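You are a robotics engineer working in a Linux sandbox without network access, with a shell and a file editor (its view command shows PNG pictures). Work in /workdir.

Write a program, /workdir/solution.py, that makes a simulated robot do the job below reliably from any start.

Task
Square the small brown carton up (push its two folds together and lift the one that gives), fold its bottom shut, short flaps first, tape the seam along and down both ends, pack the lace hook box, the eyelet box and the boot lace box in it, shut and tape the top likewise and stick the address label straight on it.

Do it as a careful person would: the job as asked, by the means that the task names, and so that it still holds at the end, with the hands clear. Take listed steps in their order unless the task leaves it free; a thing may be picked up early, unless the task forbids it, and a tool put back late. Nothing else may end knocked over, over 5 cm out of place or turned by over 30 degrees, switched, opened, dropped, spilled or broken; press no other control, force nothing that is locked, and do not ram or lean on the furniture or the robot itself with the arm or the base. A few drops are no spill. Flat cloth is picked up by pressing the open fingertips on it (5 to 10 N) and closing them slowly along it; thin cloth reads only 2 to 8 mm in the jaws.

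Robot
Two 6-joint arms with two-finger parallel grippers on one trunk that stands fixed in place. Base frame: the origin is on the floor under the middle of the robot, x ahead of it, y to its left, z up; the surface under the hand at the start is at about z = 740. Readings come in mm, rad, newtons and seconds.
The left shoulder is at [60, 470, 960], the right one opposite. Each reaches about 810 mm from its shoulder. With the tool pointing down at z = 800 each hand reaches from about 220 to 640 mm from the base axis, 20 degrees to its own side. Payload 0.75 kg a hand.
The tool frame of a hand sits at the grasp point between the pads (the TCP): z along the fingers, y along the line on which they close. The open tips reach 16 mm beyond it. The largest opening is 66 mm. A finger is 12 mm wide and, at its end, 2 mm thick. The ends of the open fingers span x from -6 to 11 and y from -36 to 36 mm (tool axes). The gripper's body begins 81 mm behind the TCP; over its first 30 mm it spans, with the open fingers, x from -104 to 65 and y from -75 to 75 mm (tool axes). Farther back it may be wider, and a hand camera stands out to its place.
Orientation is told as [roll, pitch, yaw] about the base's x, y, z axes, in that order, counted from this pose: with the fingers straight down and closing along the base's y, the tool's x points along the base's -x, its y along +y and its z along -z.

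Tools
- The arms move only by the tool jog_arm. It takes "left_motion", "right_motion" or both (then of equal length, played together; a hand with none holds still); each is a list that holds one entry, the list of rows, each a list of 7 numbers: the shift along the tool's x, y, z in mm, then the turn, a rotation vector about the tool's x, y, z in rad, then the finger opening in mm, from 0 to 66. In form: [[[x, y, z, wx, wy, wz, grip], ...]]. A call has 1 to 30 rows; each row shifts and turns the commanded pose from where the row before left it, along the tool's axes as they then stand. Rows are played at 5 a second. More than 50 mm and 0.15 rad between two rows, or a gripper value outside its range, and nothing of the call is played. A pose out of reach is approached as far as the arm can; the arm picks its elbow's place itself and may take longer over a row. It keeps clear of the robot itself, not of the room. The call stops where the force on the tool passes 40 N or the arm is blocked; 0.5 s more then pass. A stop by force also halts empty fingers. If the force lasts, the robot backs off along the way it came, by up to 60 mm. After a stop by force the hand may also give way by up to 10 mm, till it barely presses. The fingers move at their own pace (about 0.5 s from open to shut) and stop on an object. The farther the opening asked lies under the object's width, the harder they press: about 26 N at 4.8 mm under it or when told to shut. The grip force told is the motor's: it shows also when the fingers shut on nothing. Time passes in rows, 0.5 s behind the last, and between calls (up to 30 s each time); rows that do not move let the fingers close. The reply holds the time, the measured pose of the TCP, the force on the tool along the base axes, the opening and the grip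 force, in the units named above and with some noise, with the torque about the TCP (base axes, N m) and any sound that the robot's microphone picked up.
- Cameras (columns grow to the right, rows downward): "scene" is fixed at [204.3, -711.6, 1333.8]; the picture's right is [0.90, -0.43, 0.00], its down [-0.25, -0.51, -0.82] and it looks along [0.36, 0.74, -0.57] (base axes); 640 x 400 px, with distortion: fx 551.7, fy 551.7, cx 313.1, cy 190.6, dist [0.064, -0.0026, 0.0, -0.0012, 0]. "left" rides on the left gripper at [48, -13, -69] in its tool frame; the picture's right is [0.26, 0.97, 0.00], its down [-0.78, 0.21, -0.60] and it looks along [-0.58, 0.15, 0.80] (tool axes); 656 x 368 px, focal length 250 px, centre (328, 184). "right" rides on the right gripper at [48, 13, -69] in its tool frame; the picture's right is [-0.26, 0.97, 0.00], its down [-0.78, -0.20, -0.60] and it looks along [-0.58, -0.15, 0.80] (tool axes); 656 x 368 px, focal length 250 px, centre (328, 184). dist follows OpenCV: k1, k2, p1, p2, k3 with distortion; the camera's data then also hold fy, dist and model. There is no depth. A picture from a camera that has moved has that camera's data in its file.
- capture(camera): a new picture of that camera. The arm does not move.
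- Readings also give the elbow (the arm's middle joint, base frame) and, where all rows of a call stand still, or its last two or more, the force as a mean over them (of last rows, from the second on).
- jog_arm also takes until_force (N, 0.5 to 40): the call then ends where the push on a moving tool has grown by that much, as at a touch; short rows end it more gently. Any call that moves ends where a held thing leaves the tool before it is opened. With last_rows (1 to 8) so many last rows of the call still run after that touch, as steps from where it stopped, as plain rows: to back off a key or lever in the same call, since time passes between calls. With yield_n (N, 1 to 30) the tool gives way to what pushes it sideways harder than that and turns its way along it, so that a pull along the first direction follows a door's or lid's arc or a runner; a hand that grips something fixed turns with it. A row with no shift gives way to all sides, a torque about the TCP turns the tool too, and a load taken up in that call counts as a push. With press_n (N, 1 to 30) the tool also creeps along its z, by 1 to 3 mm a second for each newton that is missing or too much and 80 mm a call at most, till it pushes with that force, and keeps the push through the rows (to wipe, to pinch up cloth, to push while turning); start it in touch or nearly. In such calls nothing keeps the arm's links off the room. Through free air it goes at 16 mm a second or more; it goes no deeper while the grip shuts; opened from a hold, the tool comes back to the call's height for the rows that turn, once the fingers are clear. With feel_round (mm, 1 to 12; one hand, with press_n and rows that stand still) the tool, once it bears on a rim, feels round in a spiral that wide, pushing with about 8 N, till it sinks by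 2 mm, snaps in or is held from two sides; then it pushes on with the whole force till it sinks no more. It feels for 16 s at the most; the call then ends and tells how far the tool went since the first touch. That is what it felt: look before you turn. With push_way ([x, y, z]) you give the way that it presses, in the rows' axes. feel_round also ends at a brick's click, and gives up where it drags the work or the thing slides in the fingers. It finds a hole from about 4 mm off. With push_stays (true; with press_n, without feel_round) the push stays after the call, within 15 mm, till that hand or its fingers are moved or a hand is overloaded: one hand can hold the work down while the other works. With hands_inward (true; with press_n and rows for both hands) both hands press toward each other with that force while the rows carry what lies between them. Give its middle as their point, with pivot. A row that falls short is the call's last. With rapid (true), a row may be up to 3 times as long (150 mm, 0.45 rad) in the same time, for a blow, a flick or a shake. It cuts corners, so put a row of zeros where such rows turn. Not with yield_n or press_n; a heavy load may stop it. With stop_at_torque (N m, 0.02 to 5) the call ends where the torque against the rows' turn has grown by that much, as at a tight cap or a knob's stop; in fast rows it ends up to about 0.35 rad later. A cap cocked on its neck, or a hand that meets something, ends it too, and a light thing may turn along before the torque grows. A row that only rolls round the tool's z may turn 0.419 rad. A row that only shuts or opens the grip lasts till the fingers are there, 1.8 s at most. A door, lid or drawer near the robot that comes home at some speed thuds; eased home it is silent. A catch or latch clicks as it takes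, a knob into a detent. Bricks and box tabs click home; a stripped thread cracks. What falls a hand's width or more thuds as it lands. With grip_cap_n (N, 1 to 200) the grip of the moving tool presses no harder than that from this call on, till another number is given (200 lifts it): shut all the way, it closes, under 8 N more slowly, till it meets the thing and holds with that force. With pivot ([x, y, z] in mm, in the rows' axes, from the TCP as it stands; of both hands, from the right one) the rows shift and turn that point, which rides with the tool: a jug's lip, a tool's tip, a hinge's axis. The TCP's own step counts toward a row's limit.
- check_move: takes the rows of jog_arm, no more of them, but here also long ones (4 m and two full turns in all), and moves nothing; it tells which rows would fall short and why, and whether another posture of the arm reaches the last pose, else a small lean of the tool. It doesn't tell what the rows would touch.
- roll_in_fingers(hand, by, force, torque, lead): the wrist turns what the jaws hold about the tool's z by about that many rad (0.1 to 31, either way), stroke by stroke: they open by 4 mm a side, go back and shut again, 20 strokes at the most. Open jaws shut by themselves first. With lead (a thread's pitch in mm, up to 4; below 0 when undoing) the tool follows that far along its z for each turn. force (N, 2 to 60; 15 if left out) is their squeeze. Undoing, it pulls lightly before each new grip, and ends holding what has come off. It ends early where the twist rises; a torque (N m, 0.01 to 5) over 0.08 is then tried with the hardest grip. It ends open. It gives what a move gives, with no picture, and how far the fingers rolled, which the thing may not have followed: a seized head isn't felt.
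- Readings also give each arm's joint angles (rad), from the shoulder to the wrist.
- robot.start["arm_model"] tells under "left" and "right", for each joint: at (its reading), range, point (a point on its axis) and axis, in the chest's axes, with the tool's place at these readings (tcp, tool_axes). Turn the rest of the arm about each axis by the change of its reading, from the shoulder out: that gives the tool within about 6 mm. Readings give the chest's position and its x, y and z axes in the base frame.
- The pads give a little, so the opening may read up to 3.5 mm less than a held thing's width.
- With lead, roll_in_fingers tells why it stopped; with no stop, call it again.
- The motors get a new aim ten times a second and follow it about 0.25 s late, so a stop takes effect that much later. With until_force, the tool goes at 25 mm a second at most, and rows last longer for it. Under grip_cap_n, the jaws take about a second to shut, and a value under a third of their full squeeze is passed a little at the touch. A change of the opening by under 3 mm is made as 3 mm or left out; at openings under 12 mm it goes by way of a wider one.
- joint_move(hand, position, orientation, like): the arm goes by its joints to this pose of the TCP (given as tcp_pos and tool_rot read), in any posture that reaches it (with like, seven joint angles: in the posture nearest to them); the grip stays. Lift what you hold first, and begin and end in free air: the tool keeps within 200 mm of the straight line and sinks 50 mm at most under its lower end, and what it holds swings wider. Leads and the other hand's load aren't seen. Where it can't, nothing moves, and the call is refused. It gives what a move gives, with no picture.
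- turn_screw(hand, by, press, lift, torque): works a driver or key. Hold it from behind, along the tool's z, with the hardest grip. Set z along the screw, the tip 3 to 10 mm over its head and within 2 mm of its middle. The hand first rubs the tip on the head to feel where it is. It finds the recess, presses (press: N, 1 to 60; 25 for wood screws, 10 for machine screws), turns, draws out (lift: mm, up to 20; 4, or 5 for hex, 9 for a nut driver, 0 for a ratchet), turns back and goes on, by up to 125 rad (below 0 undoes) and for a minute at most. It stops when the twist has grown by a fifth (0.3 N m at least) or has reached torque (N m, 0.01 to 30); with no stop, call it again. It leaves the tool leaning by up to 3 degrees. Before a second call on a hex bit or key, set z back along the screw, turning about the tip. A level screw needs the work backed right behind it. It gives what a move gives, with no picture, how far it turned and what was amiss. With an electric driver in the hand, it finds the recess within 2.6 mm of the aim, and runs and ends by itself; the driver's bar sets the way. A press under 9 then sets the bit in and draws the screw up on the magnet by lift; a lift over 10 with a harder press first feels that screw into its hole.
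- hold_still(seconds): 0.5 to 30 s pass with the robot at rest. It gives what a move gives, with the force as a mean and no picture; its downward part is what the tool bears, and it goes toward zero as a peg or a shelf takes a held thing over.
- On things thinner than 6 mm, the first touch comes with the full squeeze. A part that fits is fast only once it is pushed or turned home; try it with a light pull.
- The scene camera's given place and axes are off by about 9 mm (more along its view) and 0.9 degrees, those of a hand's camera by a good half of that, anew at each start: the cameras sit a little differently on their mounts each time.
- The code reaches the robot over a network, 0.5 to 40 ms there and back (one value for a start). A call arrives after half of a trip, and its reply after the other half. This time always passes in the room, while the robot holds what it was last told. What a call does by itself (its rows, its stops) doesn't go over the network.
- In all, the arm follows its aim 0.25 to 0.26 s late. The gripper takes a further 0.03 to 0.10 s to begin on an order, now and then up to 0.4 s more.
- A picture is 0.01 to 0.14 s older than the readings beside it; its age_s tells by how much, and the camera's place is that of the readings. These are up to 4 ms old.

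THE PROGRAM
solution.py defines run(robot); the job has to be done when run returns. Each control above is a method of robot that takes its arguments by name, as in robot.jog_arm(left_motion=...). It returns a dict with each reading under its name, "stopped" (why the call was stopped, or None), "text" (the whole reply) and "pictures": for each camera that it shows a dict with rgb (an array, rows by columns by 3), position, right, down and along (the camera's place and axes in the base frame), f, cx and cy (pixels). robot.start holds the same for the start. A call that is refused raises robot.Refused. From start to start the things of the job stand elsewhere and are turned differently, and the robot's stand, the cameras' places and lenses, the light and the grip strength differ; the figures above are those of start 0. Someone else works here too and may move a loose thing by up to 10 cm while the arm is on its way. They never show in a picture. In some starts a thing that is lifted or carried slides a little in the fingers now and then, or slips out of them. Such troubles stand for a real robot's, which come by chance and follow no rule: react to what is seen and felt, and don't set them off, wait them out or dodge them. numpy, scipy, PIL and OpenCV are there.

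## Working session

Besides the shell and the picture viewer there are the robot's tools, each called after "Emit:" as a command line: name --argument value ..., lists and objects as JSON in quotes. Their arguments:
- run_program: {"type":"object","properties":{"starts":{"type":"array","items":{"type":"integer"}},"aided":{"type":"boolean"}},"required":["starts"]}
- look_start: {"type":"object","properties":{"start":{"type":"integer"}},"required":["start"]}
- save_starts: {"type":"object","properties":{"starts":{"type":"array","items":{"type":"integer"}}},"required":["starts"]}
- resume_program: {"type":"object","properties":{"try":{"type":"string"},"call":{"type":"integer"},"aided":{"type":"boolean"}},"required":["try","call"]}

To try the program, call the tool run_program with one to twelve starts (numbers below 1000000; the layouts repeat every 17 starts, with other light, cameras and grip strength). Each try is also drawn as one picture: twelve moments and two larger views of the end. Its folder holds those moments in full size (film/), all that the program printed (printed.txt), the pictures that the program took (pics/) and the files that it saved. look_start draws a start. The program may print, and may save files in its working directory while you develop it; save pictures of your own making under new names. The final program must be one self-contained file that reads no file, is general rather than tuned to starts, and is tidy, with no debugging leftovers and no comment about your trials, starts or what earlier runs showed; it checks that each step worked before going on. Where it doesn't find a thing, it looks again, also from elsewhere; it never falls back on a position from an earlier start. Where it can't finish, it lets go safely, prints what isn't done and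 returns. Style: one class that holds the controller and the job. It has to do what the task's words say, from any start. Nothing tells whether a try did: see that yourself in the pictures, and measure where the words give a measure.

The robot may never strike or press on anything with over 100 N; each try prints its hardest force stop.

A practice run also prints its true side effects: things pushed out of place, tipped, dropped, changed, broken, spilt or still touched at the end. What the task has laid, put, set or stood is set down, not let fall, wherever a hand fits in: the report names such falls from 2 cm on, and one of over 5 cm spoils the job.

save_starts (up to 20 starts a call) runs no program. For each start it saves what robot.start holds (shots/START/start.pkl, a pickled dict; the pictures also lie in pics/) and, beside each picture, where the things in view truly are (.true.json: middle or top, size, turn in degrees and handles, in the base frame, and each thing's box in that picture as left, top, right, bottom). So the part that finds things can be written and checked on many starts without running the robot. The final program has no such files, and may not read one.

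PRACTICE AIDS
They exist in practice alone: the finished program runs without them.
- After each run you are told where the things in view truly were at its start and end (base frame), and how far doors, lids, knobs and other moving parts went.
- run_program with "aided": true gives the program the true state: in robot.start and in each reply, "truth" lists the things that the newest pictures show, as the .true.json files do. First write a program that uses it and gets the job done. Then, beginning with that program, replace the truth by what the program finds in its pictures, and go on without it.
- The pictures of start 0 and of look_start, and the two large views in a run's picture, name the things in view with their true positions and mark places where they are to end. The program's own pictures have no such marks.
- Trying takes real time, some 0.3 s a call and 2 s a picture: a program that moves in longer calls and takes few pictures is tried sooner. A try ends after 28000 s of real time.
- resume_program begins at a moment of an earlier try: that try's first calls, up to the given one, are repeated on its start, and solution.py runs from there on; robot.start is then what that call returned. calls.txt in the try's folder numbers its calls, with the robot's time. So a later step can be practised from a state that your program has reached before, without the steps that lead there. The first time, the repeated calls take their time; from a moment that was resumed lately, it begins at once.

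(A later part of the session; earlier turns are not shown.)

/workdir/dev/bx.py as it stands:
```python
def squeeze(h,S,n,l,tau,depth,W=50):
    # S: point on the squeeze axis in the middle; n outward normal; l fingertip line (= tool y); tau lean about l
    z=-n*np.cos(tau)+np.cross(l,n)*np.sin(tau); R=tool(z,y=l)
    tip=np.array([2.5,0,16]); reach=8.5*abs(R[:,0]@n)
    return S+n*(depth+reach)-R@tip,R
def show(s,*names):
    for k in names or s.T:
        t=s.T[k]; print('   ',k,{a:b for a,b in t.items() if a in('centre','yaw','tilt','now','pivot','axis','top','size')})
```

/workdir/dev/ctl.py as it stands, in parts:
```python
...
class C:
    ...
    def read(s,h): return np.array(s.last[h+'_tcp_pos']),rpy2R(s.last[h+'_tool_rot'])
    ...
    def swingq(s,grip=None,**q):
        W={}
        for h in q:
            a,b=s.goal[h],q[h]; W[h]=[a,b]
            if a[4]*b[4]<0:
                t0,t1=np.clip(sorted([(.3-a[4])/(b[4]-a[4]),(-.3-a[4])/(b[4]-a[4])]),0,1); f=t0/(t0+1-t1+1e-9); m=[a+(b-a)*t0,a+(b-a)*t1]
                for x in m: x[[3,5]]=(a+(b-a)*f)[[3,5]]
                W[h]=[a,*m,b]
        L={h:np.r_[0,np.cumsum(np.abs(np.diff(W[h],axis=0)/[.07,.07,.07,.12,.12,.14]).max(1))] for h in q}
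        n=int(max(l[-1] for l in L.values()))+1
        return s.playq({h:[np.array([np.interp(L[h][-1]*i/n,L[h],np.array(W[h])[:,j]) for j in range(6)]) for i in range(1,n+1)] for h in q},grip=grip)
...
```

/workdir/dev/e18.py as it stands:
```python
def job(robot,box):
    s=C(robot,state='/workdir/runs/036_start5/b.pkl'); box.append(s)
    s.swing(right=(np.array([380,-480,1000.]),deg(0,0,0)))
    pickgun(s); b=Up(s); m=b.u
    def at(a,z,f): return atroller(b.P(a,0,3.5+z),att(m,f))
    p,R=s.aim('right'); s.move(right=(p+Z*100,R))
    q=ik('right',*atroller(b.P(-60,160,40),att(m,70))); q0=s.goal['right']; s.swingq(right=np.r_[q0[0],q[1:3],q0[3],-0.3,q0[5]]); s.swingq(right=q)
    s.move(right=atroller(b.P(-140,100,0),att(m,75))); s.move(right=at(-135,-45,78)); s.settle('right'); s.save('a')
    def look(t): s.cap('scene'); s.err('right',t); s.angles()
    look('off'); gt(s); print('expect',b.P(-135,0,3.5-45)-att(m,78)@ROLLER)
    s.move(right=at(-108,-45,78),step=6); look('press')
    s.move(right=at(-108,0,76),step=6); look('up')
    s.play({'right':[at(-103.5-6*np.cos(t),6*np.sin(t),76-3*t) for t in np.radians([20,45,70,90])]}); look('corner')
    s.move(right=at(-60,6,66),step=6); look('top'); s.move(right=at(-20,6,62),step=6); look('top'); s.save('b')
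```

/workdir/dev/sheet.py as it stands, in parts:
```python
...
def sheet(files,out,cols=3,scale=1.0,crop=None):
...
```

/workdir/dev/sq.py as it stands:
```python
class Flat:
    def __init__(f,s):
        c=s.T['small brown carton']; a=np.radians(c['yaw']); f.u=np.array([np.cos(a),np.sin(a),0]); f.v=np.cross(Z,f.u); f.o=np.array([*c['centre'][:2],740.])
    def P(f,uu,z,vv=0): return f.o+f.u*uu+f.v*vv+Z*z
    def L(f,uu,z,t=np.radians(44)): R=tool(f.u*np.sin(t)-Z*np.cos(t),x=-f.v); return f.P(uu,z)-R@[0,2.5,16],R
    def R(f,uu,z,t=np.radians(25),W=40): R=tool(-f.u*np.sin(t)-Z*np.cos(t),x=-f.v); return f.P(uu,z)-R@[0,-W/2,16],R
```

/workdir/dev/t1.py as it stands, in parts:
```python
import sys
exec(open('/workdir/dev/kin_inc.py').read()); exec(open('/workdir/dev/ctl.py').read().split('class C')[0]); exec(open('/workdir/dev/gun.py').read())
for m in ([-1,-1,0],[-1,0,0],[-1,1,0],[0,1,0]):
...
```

View /workdir/tmp/v.png

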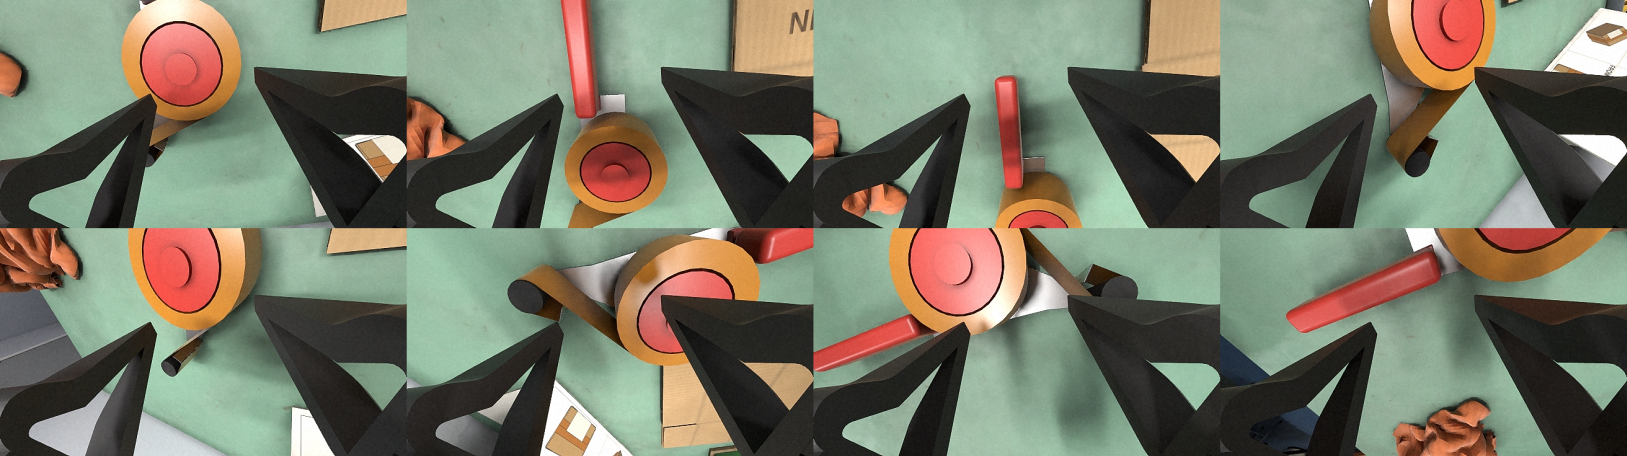

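```bash
cd /workdir; python3 - <<'E'
s=open('/workdir/dev/ctl.py').read()
s=s.replace("for x in m: x[[3,5]]=(a+(b-a)*f)[[3,5]]","for x in m: x[[0,1,2,3,5]]=(a+(b-a)*f)[[0,1,2,3,5]]")
open('/workdir/dev/ctl.py','w').write(s)
E
dev/mk.sh dev/sq.py dev/bx.py dev/st.py dev/gun.py dev/e18.py
cat > dev/ls.sh <<'E'
#!/bin/bash
# last N pictures matching PATTERN of the newest run
cd /workdir; rm -f tmp/v.png; d=$(ls -dt runs/*|head -1); p=$1; n=$2; shift; shift; python3 dev/sheet.py $(ls $d/pics/*.png | grep -E "$p" | tail -$n) "$@"
E
chmod +x dev/ls.sh
```

```text
(no output)
```

Emit:
resume_program --try "036_start5" --call 163 --aided true

```text
start 5: the program ran to its end; ended at 355 s after 33 calls; force stops 0; side effects: findings back bottom is still touched; findings front bottom is still touched; tape gun is still touched; picture: runs/038_start5/film.png
truly, at the start (base frame, mm): small brown carton middle [405.0, -157.0, 742.0], turned -93.0 degrees; lace hook box middle [316.0, 203.0, 766.0], turned -86.0 degrees; small brown carton inside top [361.0, -155.0, 813.0], turned -93.0 degrees; eyelet box middle [321.0, 117.0, 765.0], turned -86.0 degrees; boot lace box middle [327.0, 33.0, 764.0], turned -86.0 degrees; address label middle [461.0, 171.0, 815.0], turned -101.0 degrees; small brown carton back wall middle [398.0, -297.0, 751.0], turned to 178.0 degrees (shut 90.0, open 0.0); small brown carton left wall middle [407.0, -127.0, 748.0], turned to 2.0 degrees (shut 90.0, open 0.0); small brown carton left bottom flap middle [325.0, -122.0, 748.0], turned to 0.0 degrees (shut 90.0, open 0.0); small brown carton front bottom flap middle [319.0, -152.0, 742.0], turned to 0.0 degrees (shut 90.0, open 0.0); small brown carton back bottom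 flap middle [312.0, -292.0, 751.0], turned to 0.0 degrees (shut 90.0, open 0.0); small brown carton right wall middle [396.0, -327.0, 744.0], turned to 2.0 degrees (shut 90.0, open 0.0); small brown carton right bottom flap middle [314.0, -322.0, 744.0], turned to -0.0 degrees (shut 90.0, open 0.0); small brown carton left top flap middle [489.0, -131.0, 748.0], turned to 0.0 degrees (shut 90.0, open 0.0); small brown carton front top flap middle [492.0, -162.0, 742.0], turned to 0.0 degrees (shut 90.0, open 0.0); small brown carton back top flap middle [484.0, -301.0, 751.0], turned to 0.0 degrees (shut 90.0, open 0.0)
truly, at the end (base frame, mm): small brown carton middle [312.0, -126.0, 862.0], turned -145.0 degrees; lace hook box middle [316.0, 203.0, 766.0], turned -86.0 degrees; small brown carton inside top [352.0, -185.0, 907.0], turned -145.0 degrees; eyelet box middle [321.0, 117.0, 765.0], turned -86.0 degrees; boot lace box middle [326.0, 34.0, 764.0], turned -86.0 degrees; address label middle [461.0, 171.0, 815.0], turned -101.0 degrees; small brown carton right bottom flap middle [296.0, -226.0, 909.0], turned to 89.6 degrees (shut 90.0, open 0.0); small brown carton right wall middle [267.0, -245.0, 861.0], turned to 87.7 degrees (shut 90.0, open 0.0); small brown carton front bottom flap middle [332.0, -155.0, 917.0], turned to 83.5 degrees (shut 90.0, open 0.0); small brown carton back bottom flap middle [368.0, -218.0, 914.0], turned to 88.9 degrees (shut 90.0, open 0.0); red tape gun middle [354.0, -175.0, 1088.0], turned 46.0 degrees; small brown carton back wall middle [389.0, -247.0, 862.0], turned to 92.3 degrees (shut 90.0, open 0.0); small brown carton left bottom flap middle [404.0, -148.0, 910.0], turned to 89.6 degrees (shut 90.0, open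 0.0); small brown carton right top flap middle [268.0, -244.0, 779.0], turned to 0.1 degrees (shut 90.0, open 0.0); small brown carton back top flap middle [389.0, -246.0, 776.0], turned to 1.8 degrees (shut 90.0, open 0.0); small brown carton left wall middle [434.0, -129.0, 863.0], turned to 87.7 degrees (shut 90.0, open 0.0)
truly, parts that move: small brown carton back wall turns from 90 (shut) to 0 (open) degrees: 178 at the start, 91.4 to 178 on the way, 92.3 at the end; small brown carton left wall turns from 90 (shut) to 0 (open) degrees: 2 at the start, 2 to 88.6 on the way, 87.7 at the end; small brown carton left bottom flap turns from 90 (shut) to 0 (open) degrees: 0 at the start, 0 to 89.7 on the way, 89.6 at the end; small brown carton front bottom flap turns from 90 (shut) to 0 (open) degrees: 0 at the start, 0 to 89.7 on the way, 83.5 at the end; small brown carton back bottom flap turns from 90 (shut) to 0 (open) degrees: 0 at the start, 0 to 89.5 on the way, 88.9 at the end; small brown carton right wall turns from 90 (shut) to 0 (open) degrees: 2 at the start, 2 to 88.6 on the way, 87.7 at the end; small brown carton right bottom flap turns from 90 (shut) to 0 (open) degrees: -0 at the start, -0 to 89.7 on the way, 89.6 at the end; small brown carton left top flap turns from 90 (shut) to 0 (open) degrees: 0 at the start, 0 to 0 on the way, 0 at the end
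 n172 t322.6 r at [ 399.5 -552.8  766.5] e [0.4 0.1 0.5] [-0.  -0.3  0. ] dq [ 0  1  0 -1 -6  1] F [ 3.4 -2.5  3.2] w 54.1
    gun [472.0, -548.0, 769.0] -10.0 0 [307.0, 125.0, 58.0] [[377.0, -549.0, 769.0]]
 n174 t324.1 r at [ 398.5 -552.5  765.2] e [-0.5  0.4 -0.8] [ 0.1  0.1 -0.1] dq [2 2 1 3 0 1] F [ 5.5 -2.8  2. ] w 21.7
32.9
 n175 t326.1 r at [ 391.9 -550.4  857.4] e [-7.1  2.5 -8.6] [0.3 1.4 0.4] dq [ -3  14  17 -12  -5   2] F [  3.   -1.5 -15.8] w 21.7
    gun [466.0, -544.0, 856.0] -9.0 5 [307.0, 125.0, 58.0] [[372.0, -546.0, 864.0]]
SAVED a call 185
off n186 t344.8 r at [ 457.9 -114.7 1082.9] e [ 0.5 -0.9  0.4] [ 0.  -0.  -0.1] dq [-2 -1  1  0  0 -1] F [  0.4  -0.1 -10.9] w 21.7
    W 88.6 {'leftB': 90, 'frontB': 89, 'backB': 89, 'rightB': 90, 'frontT': 5, 'backT': 2} [315.0, -127.0, 861.0] -146.0 90
    gun [482.0, -94.0, 1018.0] 58.0 95 [307.0, 125.0, 58.0] [[457.0, -122.0, 1106.0]]
expect [ 485.4  -98.6 1016.7]
press n188 t346.3 r at [ 435.9 -127.5 1084. ] e [1.  1.5 1.5] [ 0.4 -1.   1.1] dq [  2   4 -12   0   1 -20] F [20.3 12.6  2.5] w 21.7
    W 88.6 {'leftB': 90, 'frontB': 89, 'backB': 89, 'rightB': 90, 'frontT': 5, 'backT': 2} [315.0, -127.0, 861.0] -146.0 90
up n190 t348.4 r at [ 427.4 -133.3 1128.4] e [-1.4 -0.1  1.3] [-0.2 -0.3  0.4] dq [ 3 -2 -3 -5  4 -3] F [  1.1   0.9 -10.7] w 21.7
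    W 88.6 {'leftB': 90, 'frontB': 89, 'backB': 89, 'rightB': 90, 'frontT': 5, 'backT': 2} [311.0, -127.0, 861.0] -145.0 90
corner n192 t349.8 r at [ 409.3 -145.5 1133.6] e [-1.3 -0.1  2.4] [ 0.3 -0.4  0.7] dq [  0  -2  -3   4   6 -11] F [15.3  9.6  3.3] w 21.7
    W 88.6 {'leftB': 90, 'frontB': 89, 'backB': 89, 'rightB': 90, 'frontT': 5, 'backT': 2} [311.0, -127.0, 861.0] -145.0 90
top n194 t352.5 r at [ 355.5 -180.5 1132.7] e [-3.  -0.   5.5] [ 0.7 -1.   0.4] dq [  1 -16   5   6  -5 -11] F [13.   7.2  3.3] w 21.7
    W 88.6 {'leftB': 90, 'frontB': 89, 'backB': 89, 'rightB': 90, 'frontT': 5, 'backT': 2} [311.0, -127.0, 861.0] -145.0 90
top n196 t355.0 r at [ 311.1 -207.4 1136.2] e [-2.5  3.4 13.2] [ 2.3 -3.2  1.1] dq [  4 -25  -1  25 -21 -40] F [17.2 12.8  3.2] w 21.8
    W 87.7 {'leftB': 90, 'frontB': 84, 'backB': 89, 'rightB': 90, 'frontT': 5, 'backT': 2} [312.0, -126.0, 862.0] -145.0 90
SAVED b call 196
```

```bash
cd /workdir; dev/ls.sh scene 6 -c 3 -s 1.2 --crop 120 0 500 300
```

```text
(no output)
```

View /workdir/tmp/v.png

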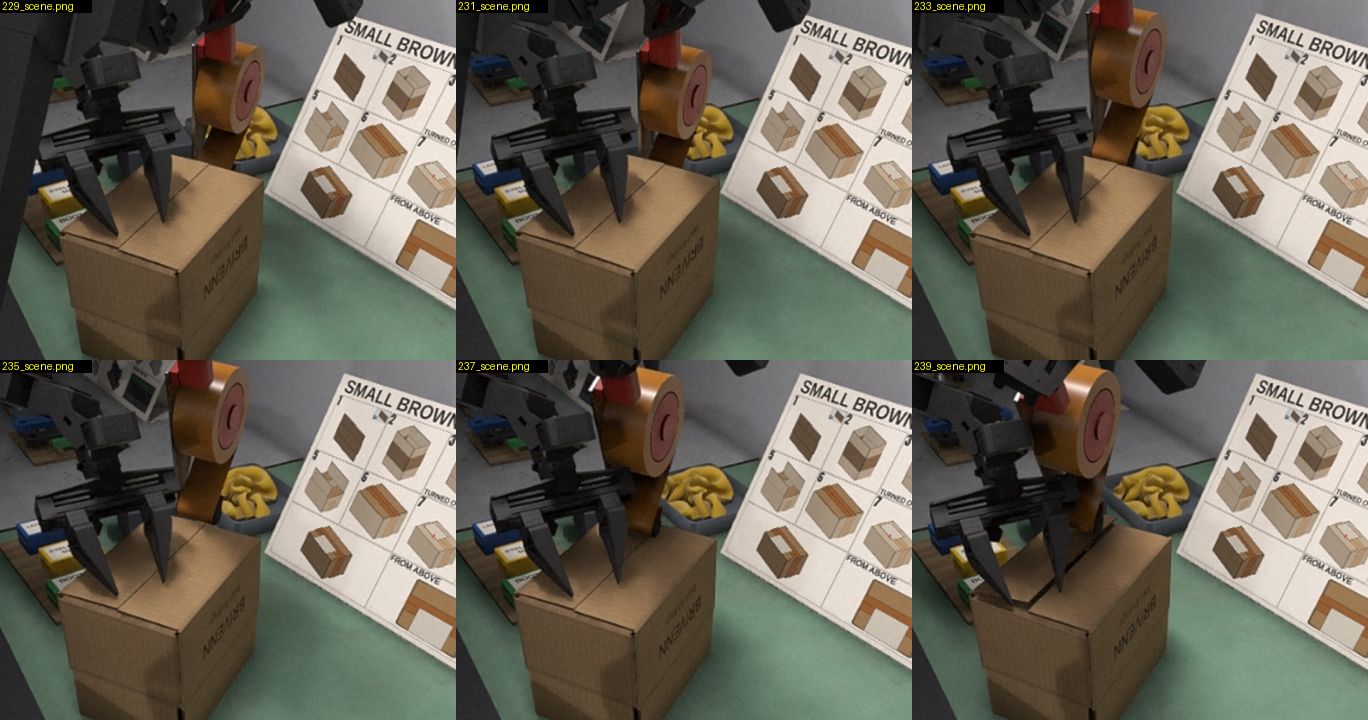

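```bash
cd /workdir; ls dev; wc -l dev/*.py
```

```text
an1.py
an2.py
an3.py
an4.py
an5.py
base0.py
base1.py
bx.py
cal.py
cal2.py
ctl.py
e1.py
e10.py
e11.py
e12.py
e13.py
e14.py
e15.py
e16.py
e17.py
e18.py
e2.py
e3.py
e4.py
e5.py
e6.py
e7.py
e8.py
e9.py
end.sh
gun.py
kin.py
kin_inc.py
known.py
last.sh
ls.sh
mk.sh
og.py
reach1.py
sheet.py
sq.py
st.py
t1.py
   14 dev/an1.py
   13 dev/an2.py
   18 dev/an3.py
   20 dev/an4.py
   11 dev/an5.py
   30 dev/base0.py
   31 dev/base1.py
    8 dev/bx.py
   68 dev/cal.py
   38 dev/cal2.py
  124 dev/ctl.py
   19 dev/e1.py
   11 dev/e10.py
   11 dev/e11.py
   12 dev/e12.py
   14 dev/e13.py
    6 dev/e14.py
   16 dev/e15.py
   12 dev/e16.py
   14 dev/e17.py
   14 dev/e18.py
   22 dev/e2.py
    9 dev/e3.py
    8 dev/e4.py
    8 dev/e5.py
   12 dev/e6.py
   22 dev/e7.py
   13 dev/e8.py
   16 dev/e9.py
   23 dev/gun.py
   45 dev/kin.py
   36 dev/kin_inc.py
    3 dev/known.py
    9 dev/og.py
   29 dev/reach1.py
   17 dev/sheet.py
    6 dev/sq.py
   41 dev/st.py
    5 dev/t1.py
  828 total
```

```bash
cd /workdir; cat dev/kin_inc.py dev/known.py dev/ctl.py dev/gun.py dev/e18.py dev/mk.sh
```

```text
import numpy as np
from scipy.spatial.transform import Rotation as Rot
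R0=np.diag([-1.,1,-1])
def rx(a): c,s=np.cos(a),np.sin(a); return np.array([[1,0,0],[0,c,-s],[0,s,c]])
def ry(a): c,s=np.cos(a),np.sin(a); return np.array([[c,0,s],[0,1,0],[-s,0,c]])
def rz(a): c,s=np.cos(a),np.sin(a); return np.array([[c,-s,0],[s,c,0],[0,0,1]])
def rpy2R(r): return rz(r[2])@ry(r[1])@rx(r[0])@R0
def R2rpy(R): return Rot.from_matrix(R@R0).as_euler('xyz')
def deg(r,p,y): return rpy2R(np.radians([r,p,y]))
L1=np.hypot(300,60); A1=np.arctan2(60,300); L2=300.; L3=200.
LO=np.array([-3.054,-1.815,0.035,-3.054,-1.8326,-3.054]); HI=np.array([3.054,1.2217,3.1067,3.054,2.199,3.054])
SG={'right':1,'left':-1}
def shoulder(h): return np.array([60,-470.*SG[h],960])
def q6(q7): return np.array([q7[0],q7[1],q7[3],q7[4],q7[5],q7[6]])
def q7(q): return [float(v) for v in (q[0],q[1],0,q[2],q[3],q[4],q[5])]
def chain(h,q):
    s=SG[h]; S=shoulder(h); A=rz(s*q[0]); E=S+A@ry(q[1]+A1)@[0,0,L1]; F=A@ry(q[1]+q[2]); W=E+F@[0,0,L2]
    G=F@rz(s*q[3]); H=G@ry(q[4]); R=H@rz(s*q[5]); P=W+R[:,2]*L3
    axes=np.array([[0,0,s],A[:,1],A[:,1],s*F[:,2],G[:,1],s*H[:,2]]); pts=np.array([S,S,E,W,W,W])
    return P,R,axes,pts
def fk(h,q): return chain(h,q)[:2]
def jac(h,q):
    P,R,a,p=chain(h,q); return np.vstack([np.cross(a,P-p).T,a.T])
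def ik(h,p,R,near=None):
    s=SG[h]; d=np.asarray(p,float)-R[:,2]*L3-shoulder(h); r=np.hypot(d[0],d[1]); D=np.hypot(r,d[2])
    c=(D*D-L1*L1-L2*L2)/(2*L1*L2)
    if abs(c)>1: return None
    e=np.arccos(c); a=np.arctan2(d[1],d[0]); up=np.arctan2(r,d[2])-np.arctan2(L2*np.sin(e),L1+L2*np.cos(e))
    q1=up-A1; q2=e+A1; M=(rz(a)@ry(q1+q2)).T@R
    b=np.arccos(np.clip(M[2,2],-1,1)); u=np.arctan2(M[1,2],M[0,2]); v=np.arctan2(M[2,1],-M[2,0])
    wrap=lambda x:(x+np.pi)%(2*np.pi)-np.pi
    sols=[np.array([s*a,q1,q2,s*u,b,s*v]),np.array([s*a,q1,q2,wrap(s*u+np.pi),-b,wrap(s*v+np.pi)])]
    sols=[q for q in sols if (q>=LO).all() and (q<=HI).all()]
    if not sols: return None
    near=np.array([0,0,0,0,1,0.]) if near is None else near
    return min(sols,key=lambda q:np.abs(q-near)[3:].sum())
KNOWN={5:{'right':([-1.44,0.01,-0.09,2.92,0.9,-1.24],[-1.41,-0.16,-3.95],[-0.44,0.03,0]),'left':([0.75,0.09,0.01,-3.77,1.1,-3.16],[0.52,3.31,1.61],[0.06,-0.02,0])},
7:{'right':([0.3,-0.31,0.42,0.33,-2.81,2.18],[3.44,6.62,-3.8],[-0.33,0.61,0]),'left':([0.17,0.18,0.23,-1.65,-0.24,-0.53],[-1.06,-2.71,0.36],[-0.5,0.38,0])},
11:{'right':([-0.83,-0.16,0.29,1.5,1.58,-4.21],[-13.72,2.9,11.58],[-0.16,0.33,0]),'left':([0.41,-0.12,0.74,-1.67,-0.9,-1.4],[-1.4,6.99,-2.6],[0,0.8,0])}}
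import time,pickle,cv2
np.set_printoptions(precision=1,suppress=True,linewidth=200)
BAND=np.array([.0025,.014,.008,.006,.005,.006]); SAG=np.array([0,.009,-.001,0,.003,0])
def rv(R): return Rot.from_matrix(R).as_rotvec()
def rot(w): return Rot.from_rotvec(w).as_matrix()
def unit(v): v=np.asarray(v,float); return v/np.linalg.norm(v)
def tool(z,y=None,x=None):
    z=unit(z)
    if y is None: y=np.cross(z,x)
    y=unit(y-np.dot(y,z)*z); return np.c_[np.cross(y,z),y,z]
Z=np.array([0,0,1.])
class C:
    def __init__(s,robot,start=None,state=None):
        s.r=robot; s.last=robot.start; s.n=0; s.pics=[]; s.T={}; s.truth(robot.start)
        if state: s.__dict__.update(pickle.load(open(state,'rb'))); return
        s.off={h:np.radians(KNOWN[start][h][0]) for h in SG}; s.K=KNOWN[start]
        s.cmd={h:s.read(h) for h in SG}; s.goal={h:s.q(h) for h in SG}
        s.lag={h:np.zeros(6) for h in SG}; s.bias={h:np.zeros(6) for h in SG}; s.grip={h:66. for h in SG}
    def save(s,name):
        pickle.dump({k:v for k,v in s.__dict__.items() if k not in('r','last','pics')},open(name+'.pkl','wb')); print('SAVED',name,'call',s.n)
    def truth(s,r):
        for t in r.get('truth',[]): s.T[t['name'].replace('small brown carton ','')]=t
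    def call(s,name,**k):
        r=getattr(s.r,name)(**k); s.n+=1; s.truth(r)
        if 'time' in r:
            s.last=r
            ex=[x for x in r['text'].split('\n') if not x.startswith(('left_','right_','chest','time','right joints','left joints','stops so far','Stops so far'))]
            if ex: print('  !!',s.n,[x[:230] for x in ex])
        return r
    def read(s,h): return np.array(s.last[h+'_tcp_pos']),rpy2R(s.last[h+'_tool_rot'])
    def qread(s,h):
        q=q6(s.last[h+'_joint angles']); p,R=fk(h,q); pm,Rm=s.read(h); J=jac(h,q); w=np.r_[[1/.15]*3,[1/.0005]*3]
        return q+np.linalg.lstsq(np.vstack([J*w[:,None],np.eye(6)/.002]),np.r_[np.r_[pm-p,rv(Rm@R.T)]*w,np.zeros(6)],rcond=None)[0]
    def q(s,h): return s.qread(h)+s.off[h]
    def pose(s,h): return fk(h,s.q(h))
    def aim(s,h): return fk(h,s.goal[h])
    def line(s,a,b,n):
        w=rv(b[1]@a[1].T); return [(a[0]+(np.asarray(b[0])-a[0])*i/n,rot(w*i/n)@a[1]) for i in range(1,n+1)]
    def solve(s,h,poses,q=None):
        q=s.goal[h] if q is None else q; out=[]
        for p,R in poses:
            n=ik(h,p,R,q)
            if n is None: raise RuntimeError(f'unreachable {h} {p} {R}')
            if np.abs(n-q).max()>0.8: raise RuntimeError(f'jump {h} {p} {q} {n}')
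            out.append(n); q=n
        return out
    def playq(s,Q,grip=None,**k):
        G=grip if isinstance(grip,list) else None
        if grip and not G: s.grip.update(grip)
        P={h:[s.cmd[h]] for h in Q}
        for h in Q:
            for q in Q[h]:
                s.lag[h]=np.clip(s.lag[h]+(q-s.goal[h])/0.004,-1,1); s.goal[h]=q
                P[h].append(fk(h,q-s.off[h]+s.lag[h]*BAND-SAG+s.bias[h]))
        rows={h:[] for h in Q}
        for i in range(1,len(next(iter(P.values())))):
            n=int(max(max(np.linalg.norm(P[h][i][0]-P[h][i-1][0])/48,np.linalg.norm(rv(P[h][i][1]@P[h][i-1][1].T))/.145) for h in Q))+1
            for h in Q:
                if G: s.grip[h]=G[i-1]
                for p,R in s.line(P[h][i-1],P[h][i],n):
                    p0,Ra=s.cmd[h]; rows[h].append([*map(float,Ra.T@(p-p0)),*map(float,rv(Ra.T@R)),float(s.grip[h])]); s.cmd[h]=(p,R)
        for i in range(0,len(rows[h]),30):
            r=s.call('jog_arm',**{h+'_motion':[rows[h][i:i+30]] for h in rows},**k)
            if r['stopped'] or 'out of reach' in r['text']:
                for h in (SG if 'measured one' in r['text'] else rows): s.sync(h)
                if 'until_force' not in k and not s.lenient: raise RuntimeError('STOPPED '+str(r['stopped']))
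                break
        return r
    lenient=False
    def sync(s,h):
        s.cmd[h]=s.read(h); s.goal[h]=s.q(h); s.lag[h]=np.zeros(6); s.bias[h]=np.zeros(6)
    def play(s,P,**k): return s.playq({h:s.solve(h,P[h]) for h in P},**k)
    def move(s,step=25,turn=0.12,grip=None,**T):
        n=int(max(max(np.linalg.norm(np.asarray(p)-s.aim(h)[0])/step,np.linalg.norm(rv(R@s.aim(h)[1].T))/turn) for h,(p,R) in T.items()))+1
        return s.play({h:s.line(s.aim(h),T[h],n) for h in T},grip=grip)
    def swing(s,grip=None,near=None,**T):
        q={h:ik(h,*T[h],s.goal[h] if near is None else near) for h in T}
        for h in q:
            if q[h] is None: raise RuntimeError(f'unreachable {h} {T[h]}')
        return s.swingq(grip,**q)
    def swingq(s,grip=None,**q):
        W={}
        for h in q:
            a,b=s.goal[h],q[h]; W[h]=[a,b]
            if a[4]*b[4]<0:
                t0,t1=np.clip(sorted([(.3-a[4])/(b[4]-a[4]),(-.3-a[4])/(b[4]-a[4])]),0,1); f=t0/(t0+1-t1+1e-9); m=[a+(b-a)*t0,a+(b-a)*t1]
                for x in m: x[[0,1,2,3,5]]=(a+(b-a)*f)[[0,1,2,3,5]]
                W[h]=[a,*m,b]
        L={h:np.r_[0,np.cumsum(np.abs(np.diff(W[h],axis=0)/[.07,.07,.07,.12,.12,.14]).max(1))] for h in q}
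        n=int(max(l[-1] for l in L.values()))+1
        return s.playq({h:[np.array([np.interp(L[h][-1]*i/n,L[h],np.array(W[h])[:,j]) for j in range(6)]) for i in range(1,n+1)] for h in q},grip=grip)
    def jump(s,h,p,R,near=None):
        q=ik(h,p,R,near)
        if q is None: raise RuntimeError(f'unreachable {h} {p} {R}')
        s.lag[h]=np.clip((q-s.goal[h])/0.004,-1,1); s.goal[h]=q; s.bias[h]=np.zeros(6); qc=q-s.off[h]+s.lag[h]*BAND-SAG; s.cmd[h]=fk(h,qc)
        return s.call('joint_move',hand=h,position=[float(v) for v in s.cmd[h][0]],orientation=[float(v) for v in R2rpy(s.cmd[h][1])],like=q7(qc))
    def fingers(s,rows=4,k={},**g): return s.playq({h:[s.goal[h]]*rows for h in g},grip=g,**k)
    def settle(s,*hs,n=2,tol=1.5):
        for _ in range(n):
            todo=[h for h in hs if np.linalg.norm(s.pose(h)[0]-s.aim(h)[0])>tol or np.linalg.norm(rv(s.pose(h)[1]@s.aim(h)[1].T))>0.015]
            if not todo: break
            for h in todo:
                e=s.goal[h]-s.q(h); big=np.abs(e)>0.0015; s.bias[h]=s.bias[h]+e*big*0.8; s.lag[h]=np.where(big&(e*s.lag[h]<0.9*np.abs(e)),s.lag[h]+(np.sign(e)-s.lag[h])*0.7,s.lag[h])
            s.playq({h:[s.goal[h]] for h in todo})
    def err(s,h,tag=''):
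        p,R=s.pose(h); a,A=s.aim(h)
        print(f'{tag} n{s.n} t{s.last["time"]} {h[0]} at',p,'e',p-a,np.degrees(rv(R@A.T)),'dq',np.round((s.q(h)-s.goal[h])*1000).astype(int),'F',np.array(s.last[h+'_force']),'w',s.last[h+'_width'])
    def cap(s,*cams):
        for c in cams:
            r=s.call('capture',camera=c); pic=r['pictures'][c]
            if c in SG:
                p,R=s.read(c); off,dc,dr=s.K[c]; cc=R.T@(pic['position']-p); Rc=R.T@np.c_[pic['right'],pic['down'],pic['along']]; p,R=s.pose(c)
                cam=(p+R@(cc+dc),R@rot(np.radians(dr))@Rc,pic['f'])
            else: cam=(pic['position'],np.c_[pic['right'],pic['down'],pic['along']],pic['f'])
            s.pics.append(dict(n=s.n,name=c,rgb=pic['rgb'],cam=cam,pose={h:s.pose(h) for h in SG},T=dict(s.T)))
    def angles(s):
        print('    W',s.T.get('left wall',{}).get('now'),{k.replace(' flap','').replace(' bottom','B').replace(' top','T'):round(v['now']) for k,v in s.T.items() if 'flap' in k and abs(v['now'])>1},*(s.T['small brown carton'][k] for k in ('centre','yaw','tilt')))
    def dump(s): pickle.dump(s.pics,open('pics.pkl','wb'))
def run(robot):
    box=[]
    try: job(robot,box)
    except RuntimeError as e: print('ERR',e)
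    finally:
        if box: box[0].dump()
def gunframe(s):
    g=s.T['red tape gun']; return np.array(g['centre'],float),rz(np.radians(g['yaw']))
TT=np.radians(55); GR=tool([np.sin(TT),0,-np.cos(TT)],y=[0,1,0]); GP=np.array([-71,-17.5,-3.])
ROLLER=np.array([139,-54,0.])
def gunpose(c,G): return c+G@GP,G@GR
def atroller(p,G): return gunpose(np.asarray(p)-G@ROLLER,G)
def att(m,phi):
    # m: horizontal travel direction; phi: nose-down angle (deg)
    m=unit(m); f=np.radians(phi); gx=-m*np.cos(f)-Z*np.sin(f); gy=-m*np.sin(f)+Z*np.cos(f); return np.c_[gx,gy,np.cross(gx,gy)]
def gt(s): g=s.T['red tape gun']; print('    gun',g['centre'],g['yaw'],g['tilt'],g['size'],g.get('handles'))
def lookat(s,h,at,frm,x=(0,0,-1),up=0.25):
    z=unit(np.subtract(at,frm)); R=tool(z,x=x)@ry(0.63-up)
    for back in range(0,400,10):
        p=np.array(frm)-back*z-R@[48,13*SG[h],-69]; q=ik(h,p,R,s.goal[h])
        if q is not None and q[2]>0.6: break
    s.swing(**{h:(p,R)})
def pickgun(s):
    for i in range(3):
        c,G=gunframe(s); p,R=gunpose(c,G); s.swing(right=(p+[-30,0,70],R),grip=dict(right=54),near=np.array([0,0,0,0,-1,0])); s.cap('right')
        if np.linalg.norm(gunframe(s)[0]-c)<3: break
    s.move(right=(p-G[:,0]*18+Z*10,R)); s.settle('right'); s.move(right=(p,R),step=10); s.settle('right'); s.err('right'); s.cap('right'); gt(s)
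    s.fingers(right=0); s.err('right'); print(s.last['right_grasp_force'])
    s.move(right=(p+Z*100,R),step=15); s.err('right'); s.cap('right','scene'); gt(s)
def job(robot,box):
    s=C(robot,state='/workdir/runs/036_start5/b.pkl'); box.append(s)
    s.swing(right=(np.array([380,-480,1000.]),deg(0,0,0)))
    pickgun(s); b=Up(s); m=b.u
    def at(a,z,f): return atroller(b.P(a,0,3.5+z),att(m,f))
    p,R=s.aim('right'); s.move(right=(p+Z*100,R))
    q=ik('right',*atroller(b.P(-60,160,40),att(m,70))); q0=s.goal['right']; s.swingq(right=np.r_[q0[0],q[1:3],q0[3],-0.3,q0[5]]); s.swingq(right=q)
    s.move(right=atroller(b.P(-140,100,0),att(m,75))); s.move(right=at(-135,-45,78)); s.settle('right'); s.save('a')
    def look(t): s.cap('scene'); s.err('right',t); s.angles()
    look('off'); gt(s); print('expect',b.P(-135,0,3.5-45)-att(m,78)@ROLLER)
    s.move(right=at(-108,-45,78),step=6); look('press')
    s.move(right=at(-108,0,76),step=6); look('up')
    s.play({'right':[at(-103.5-6*np.cos(t),6*np.sin(t),76-3*t) for t in np.radians([20,45,70,90])]}); look('corner')
    s.move(right=at(-60,6,66),step=6); look('top'); s.move(right=at(-20,6,62),step=6); look('top'); s.save('b')
#!/bin/bash
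cd /workdir; cat dev/kin_inc.py dev/known.py dev/ctl.py "$@" > solution.py; python3 -c "import ast;ast.parse(open('solution.py').read())"
```

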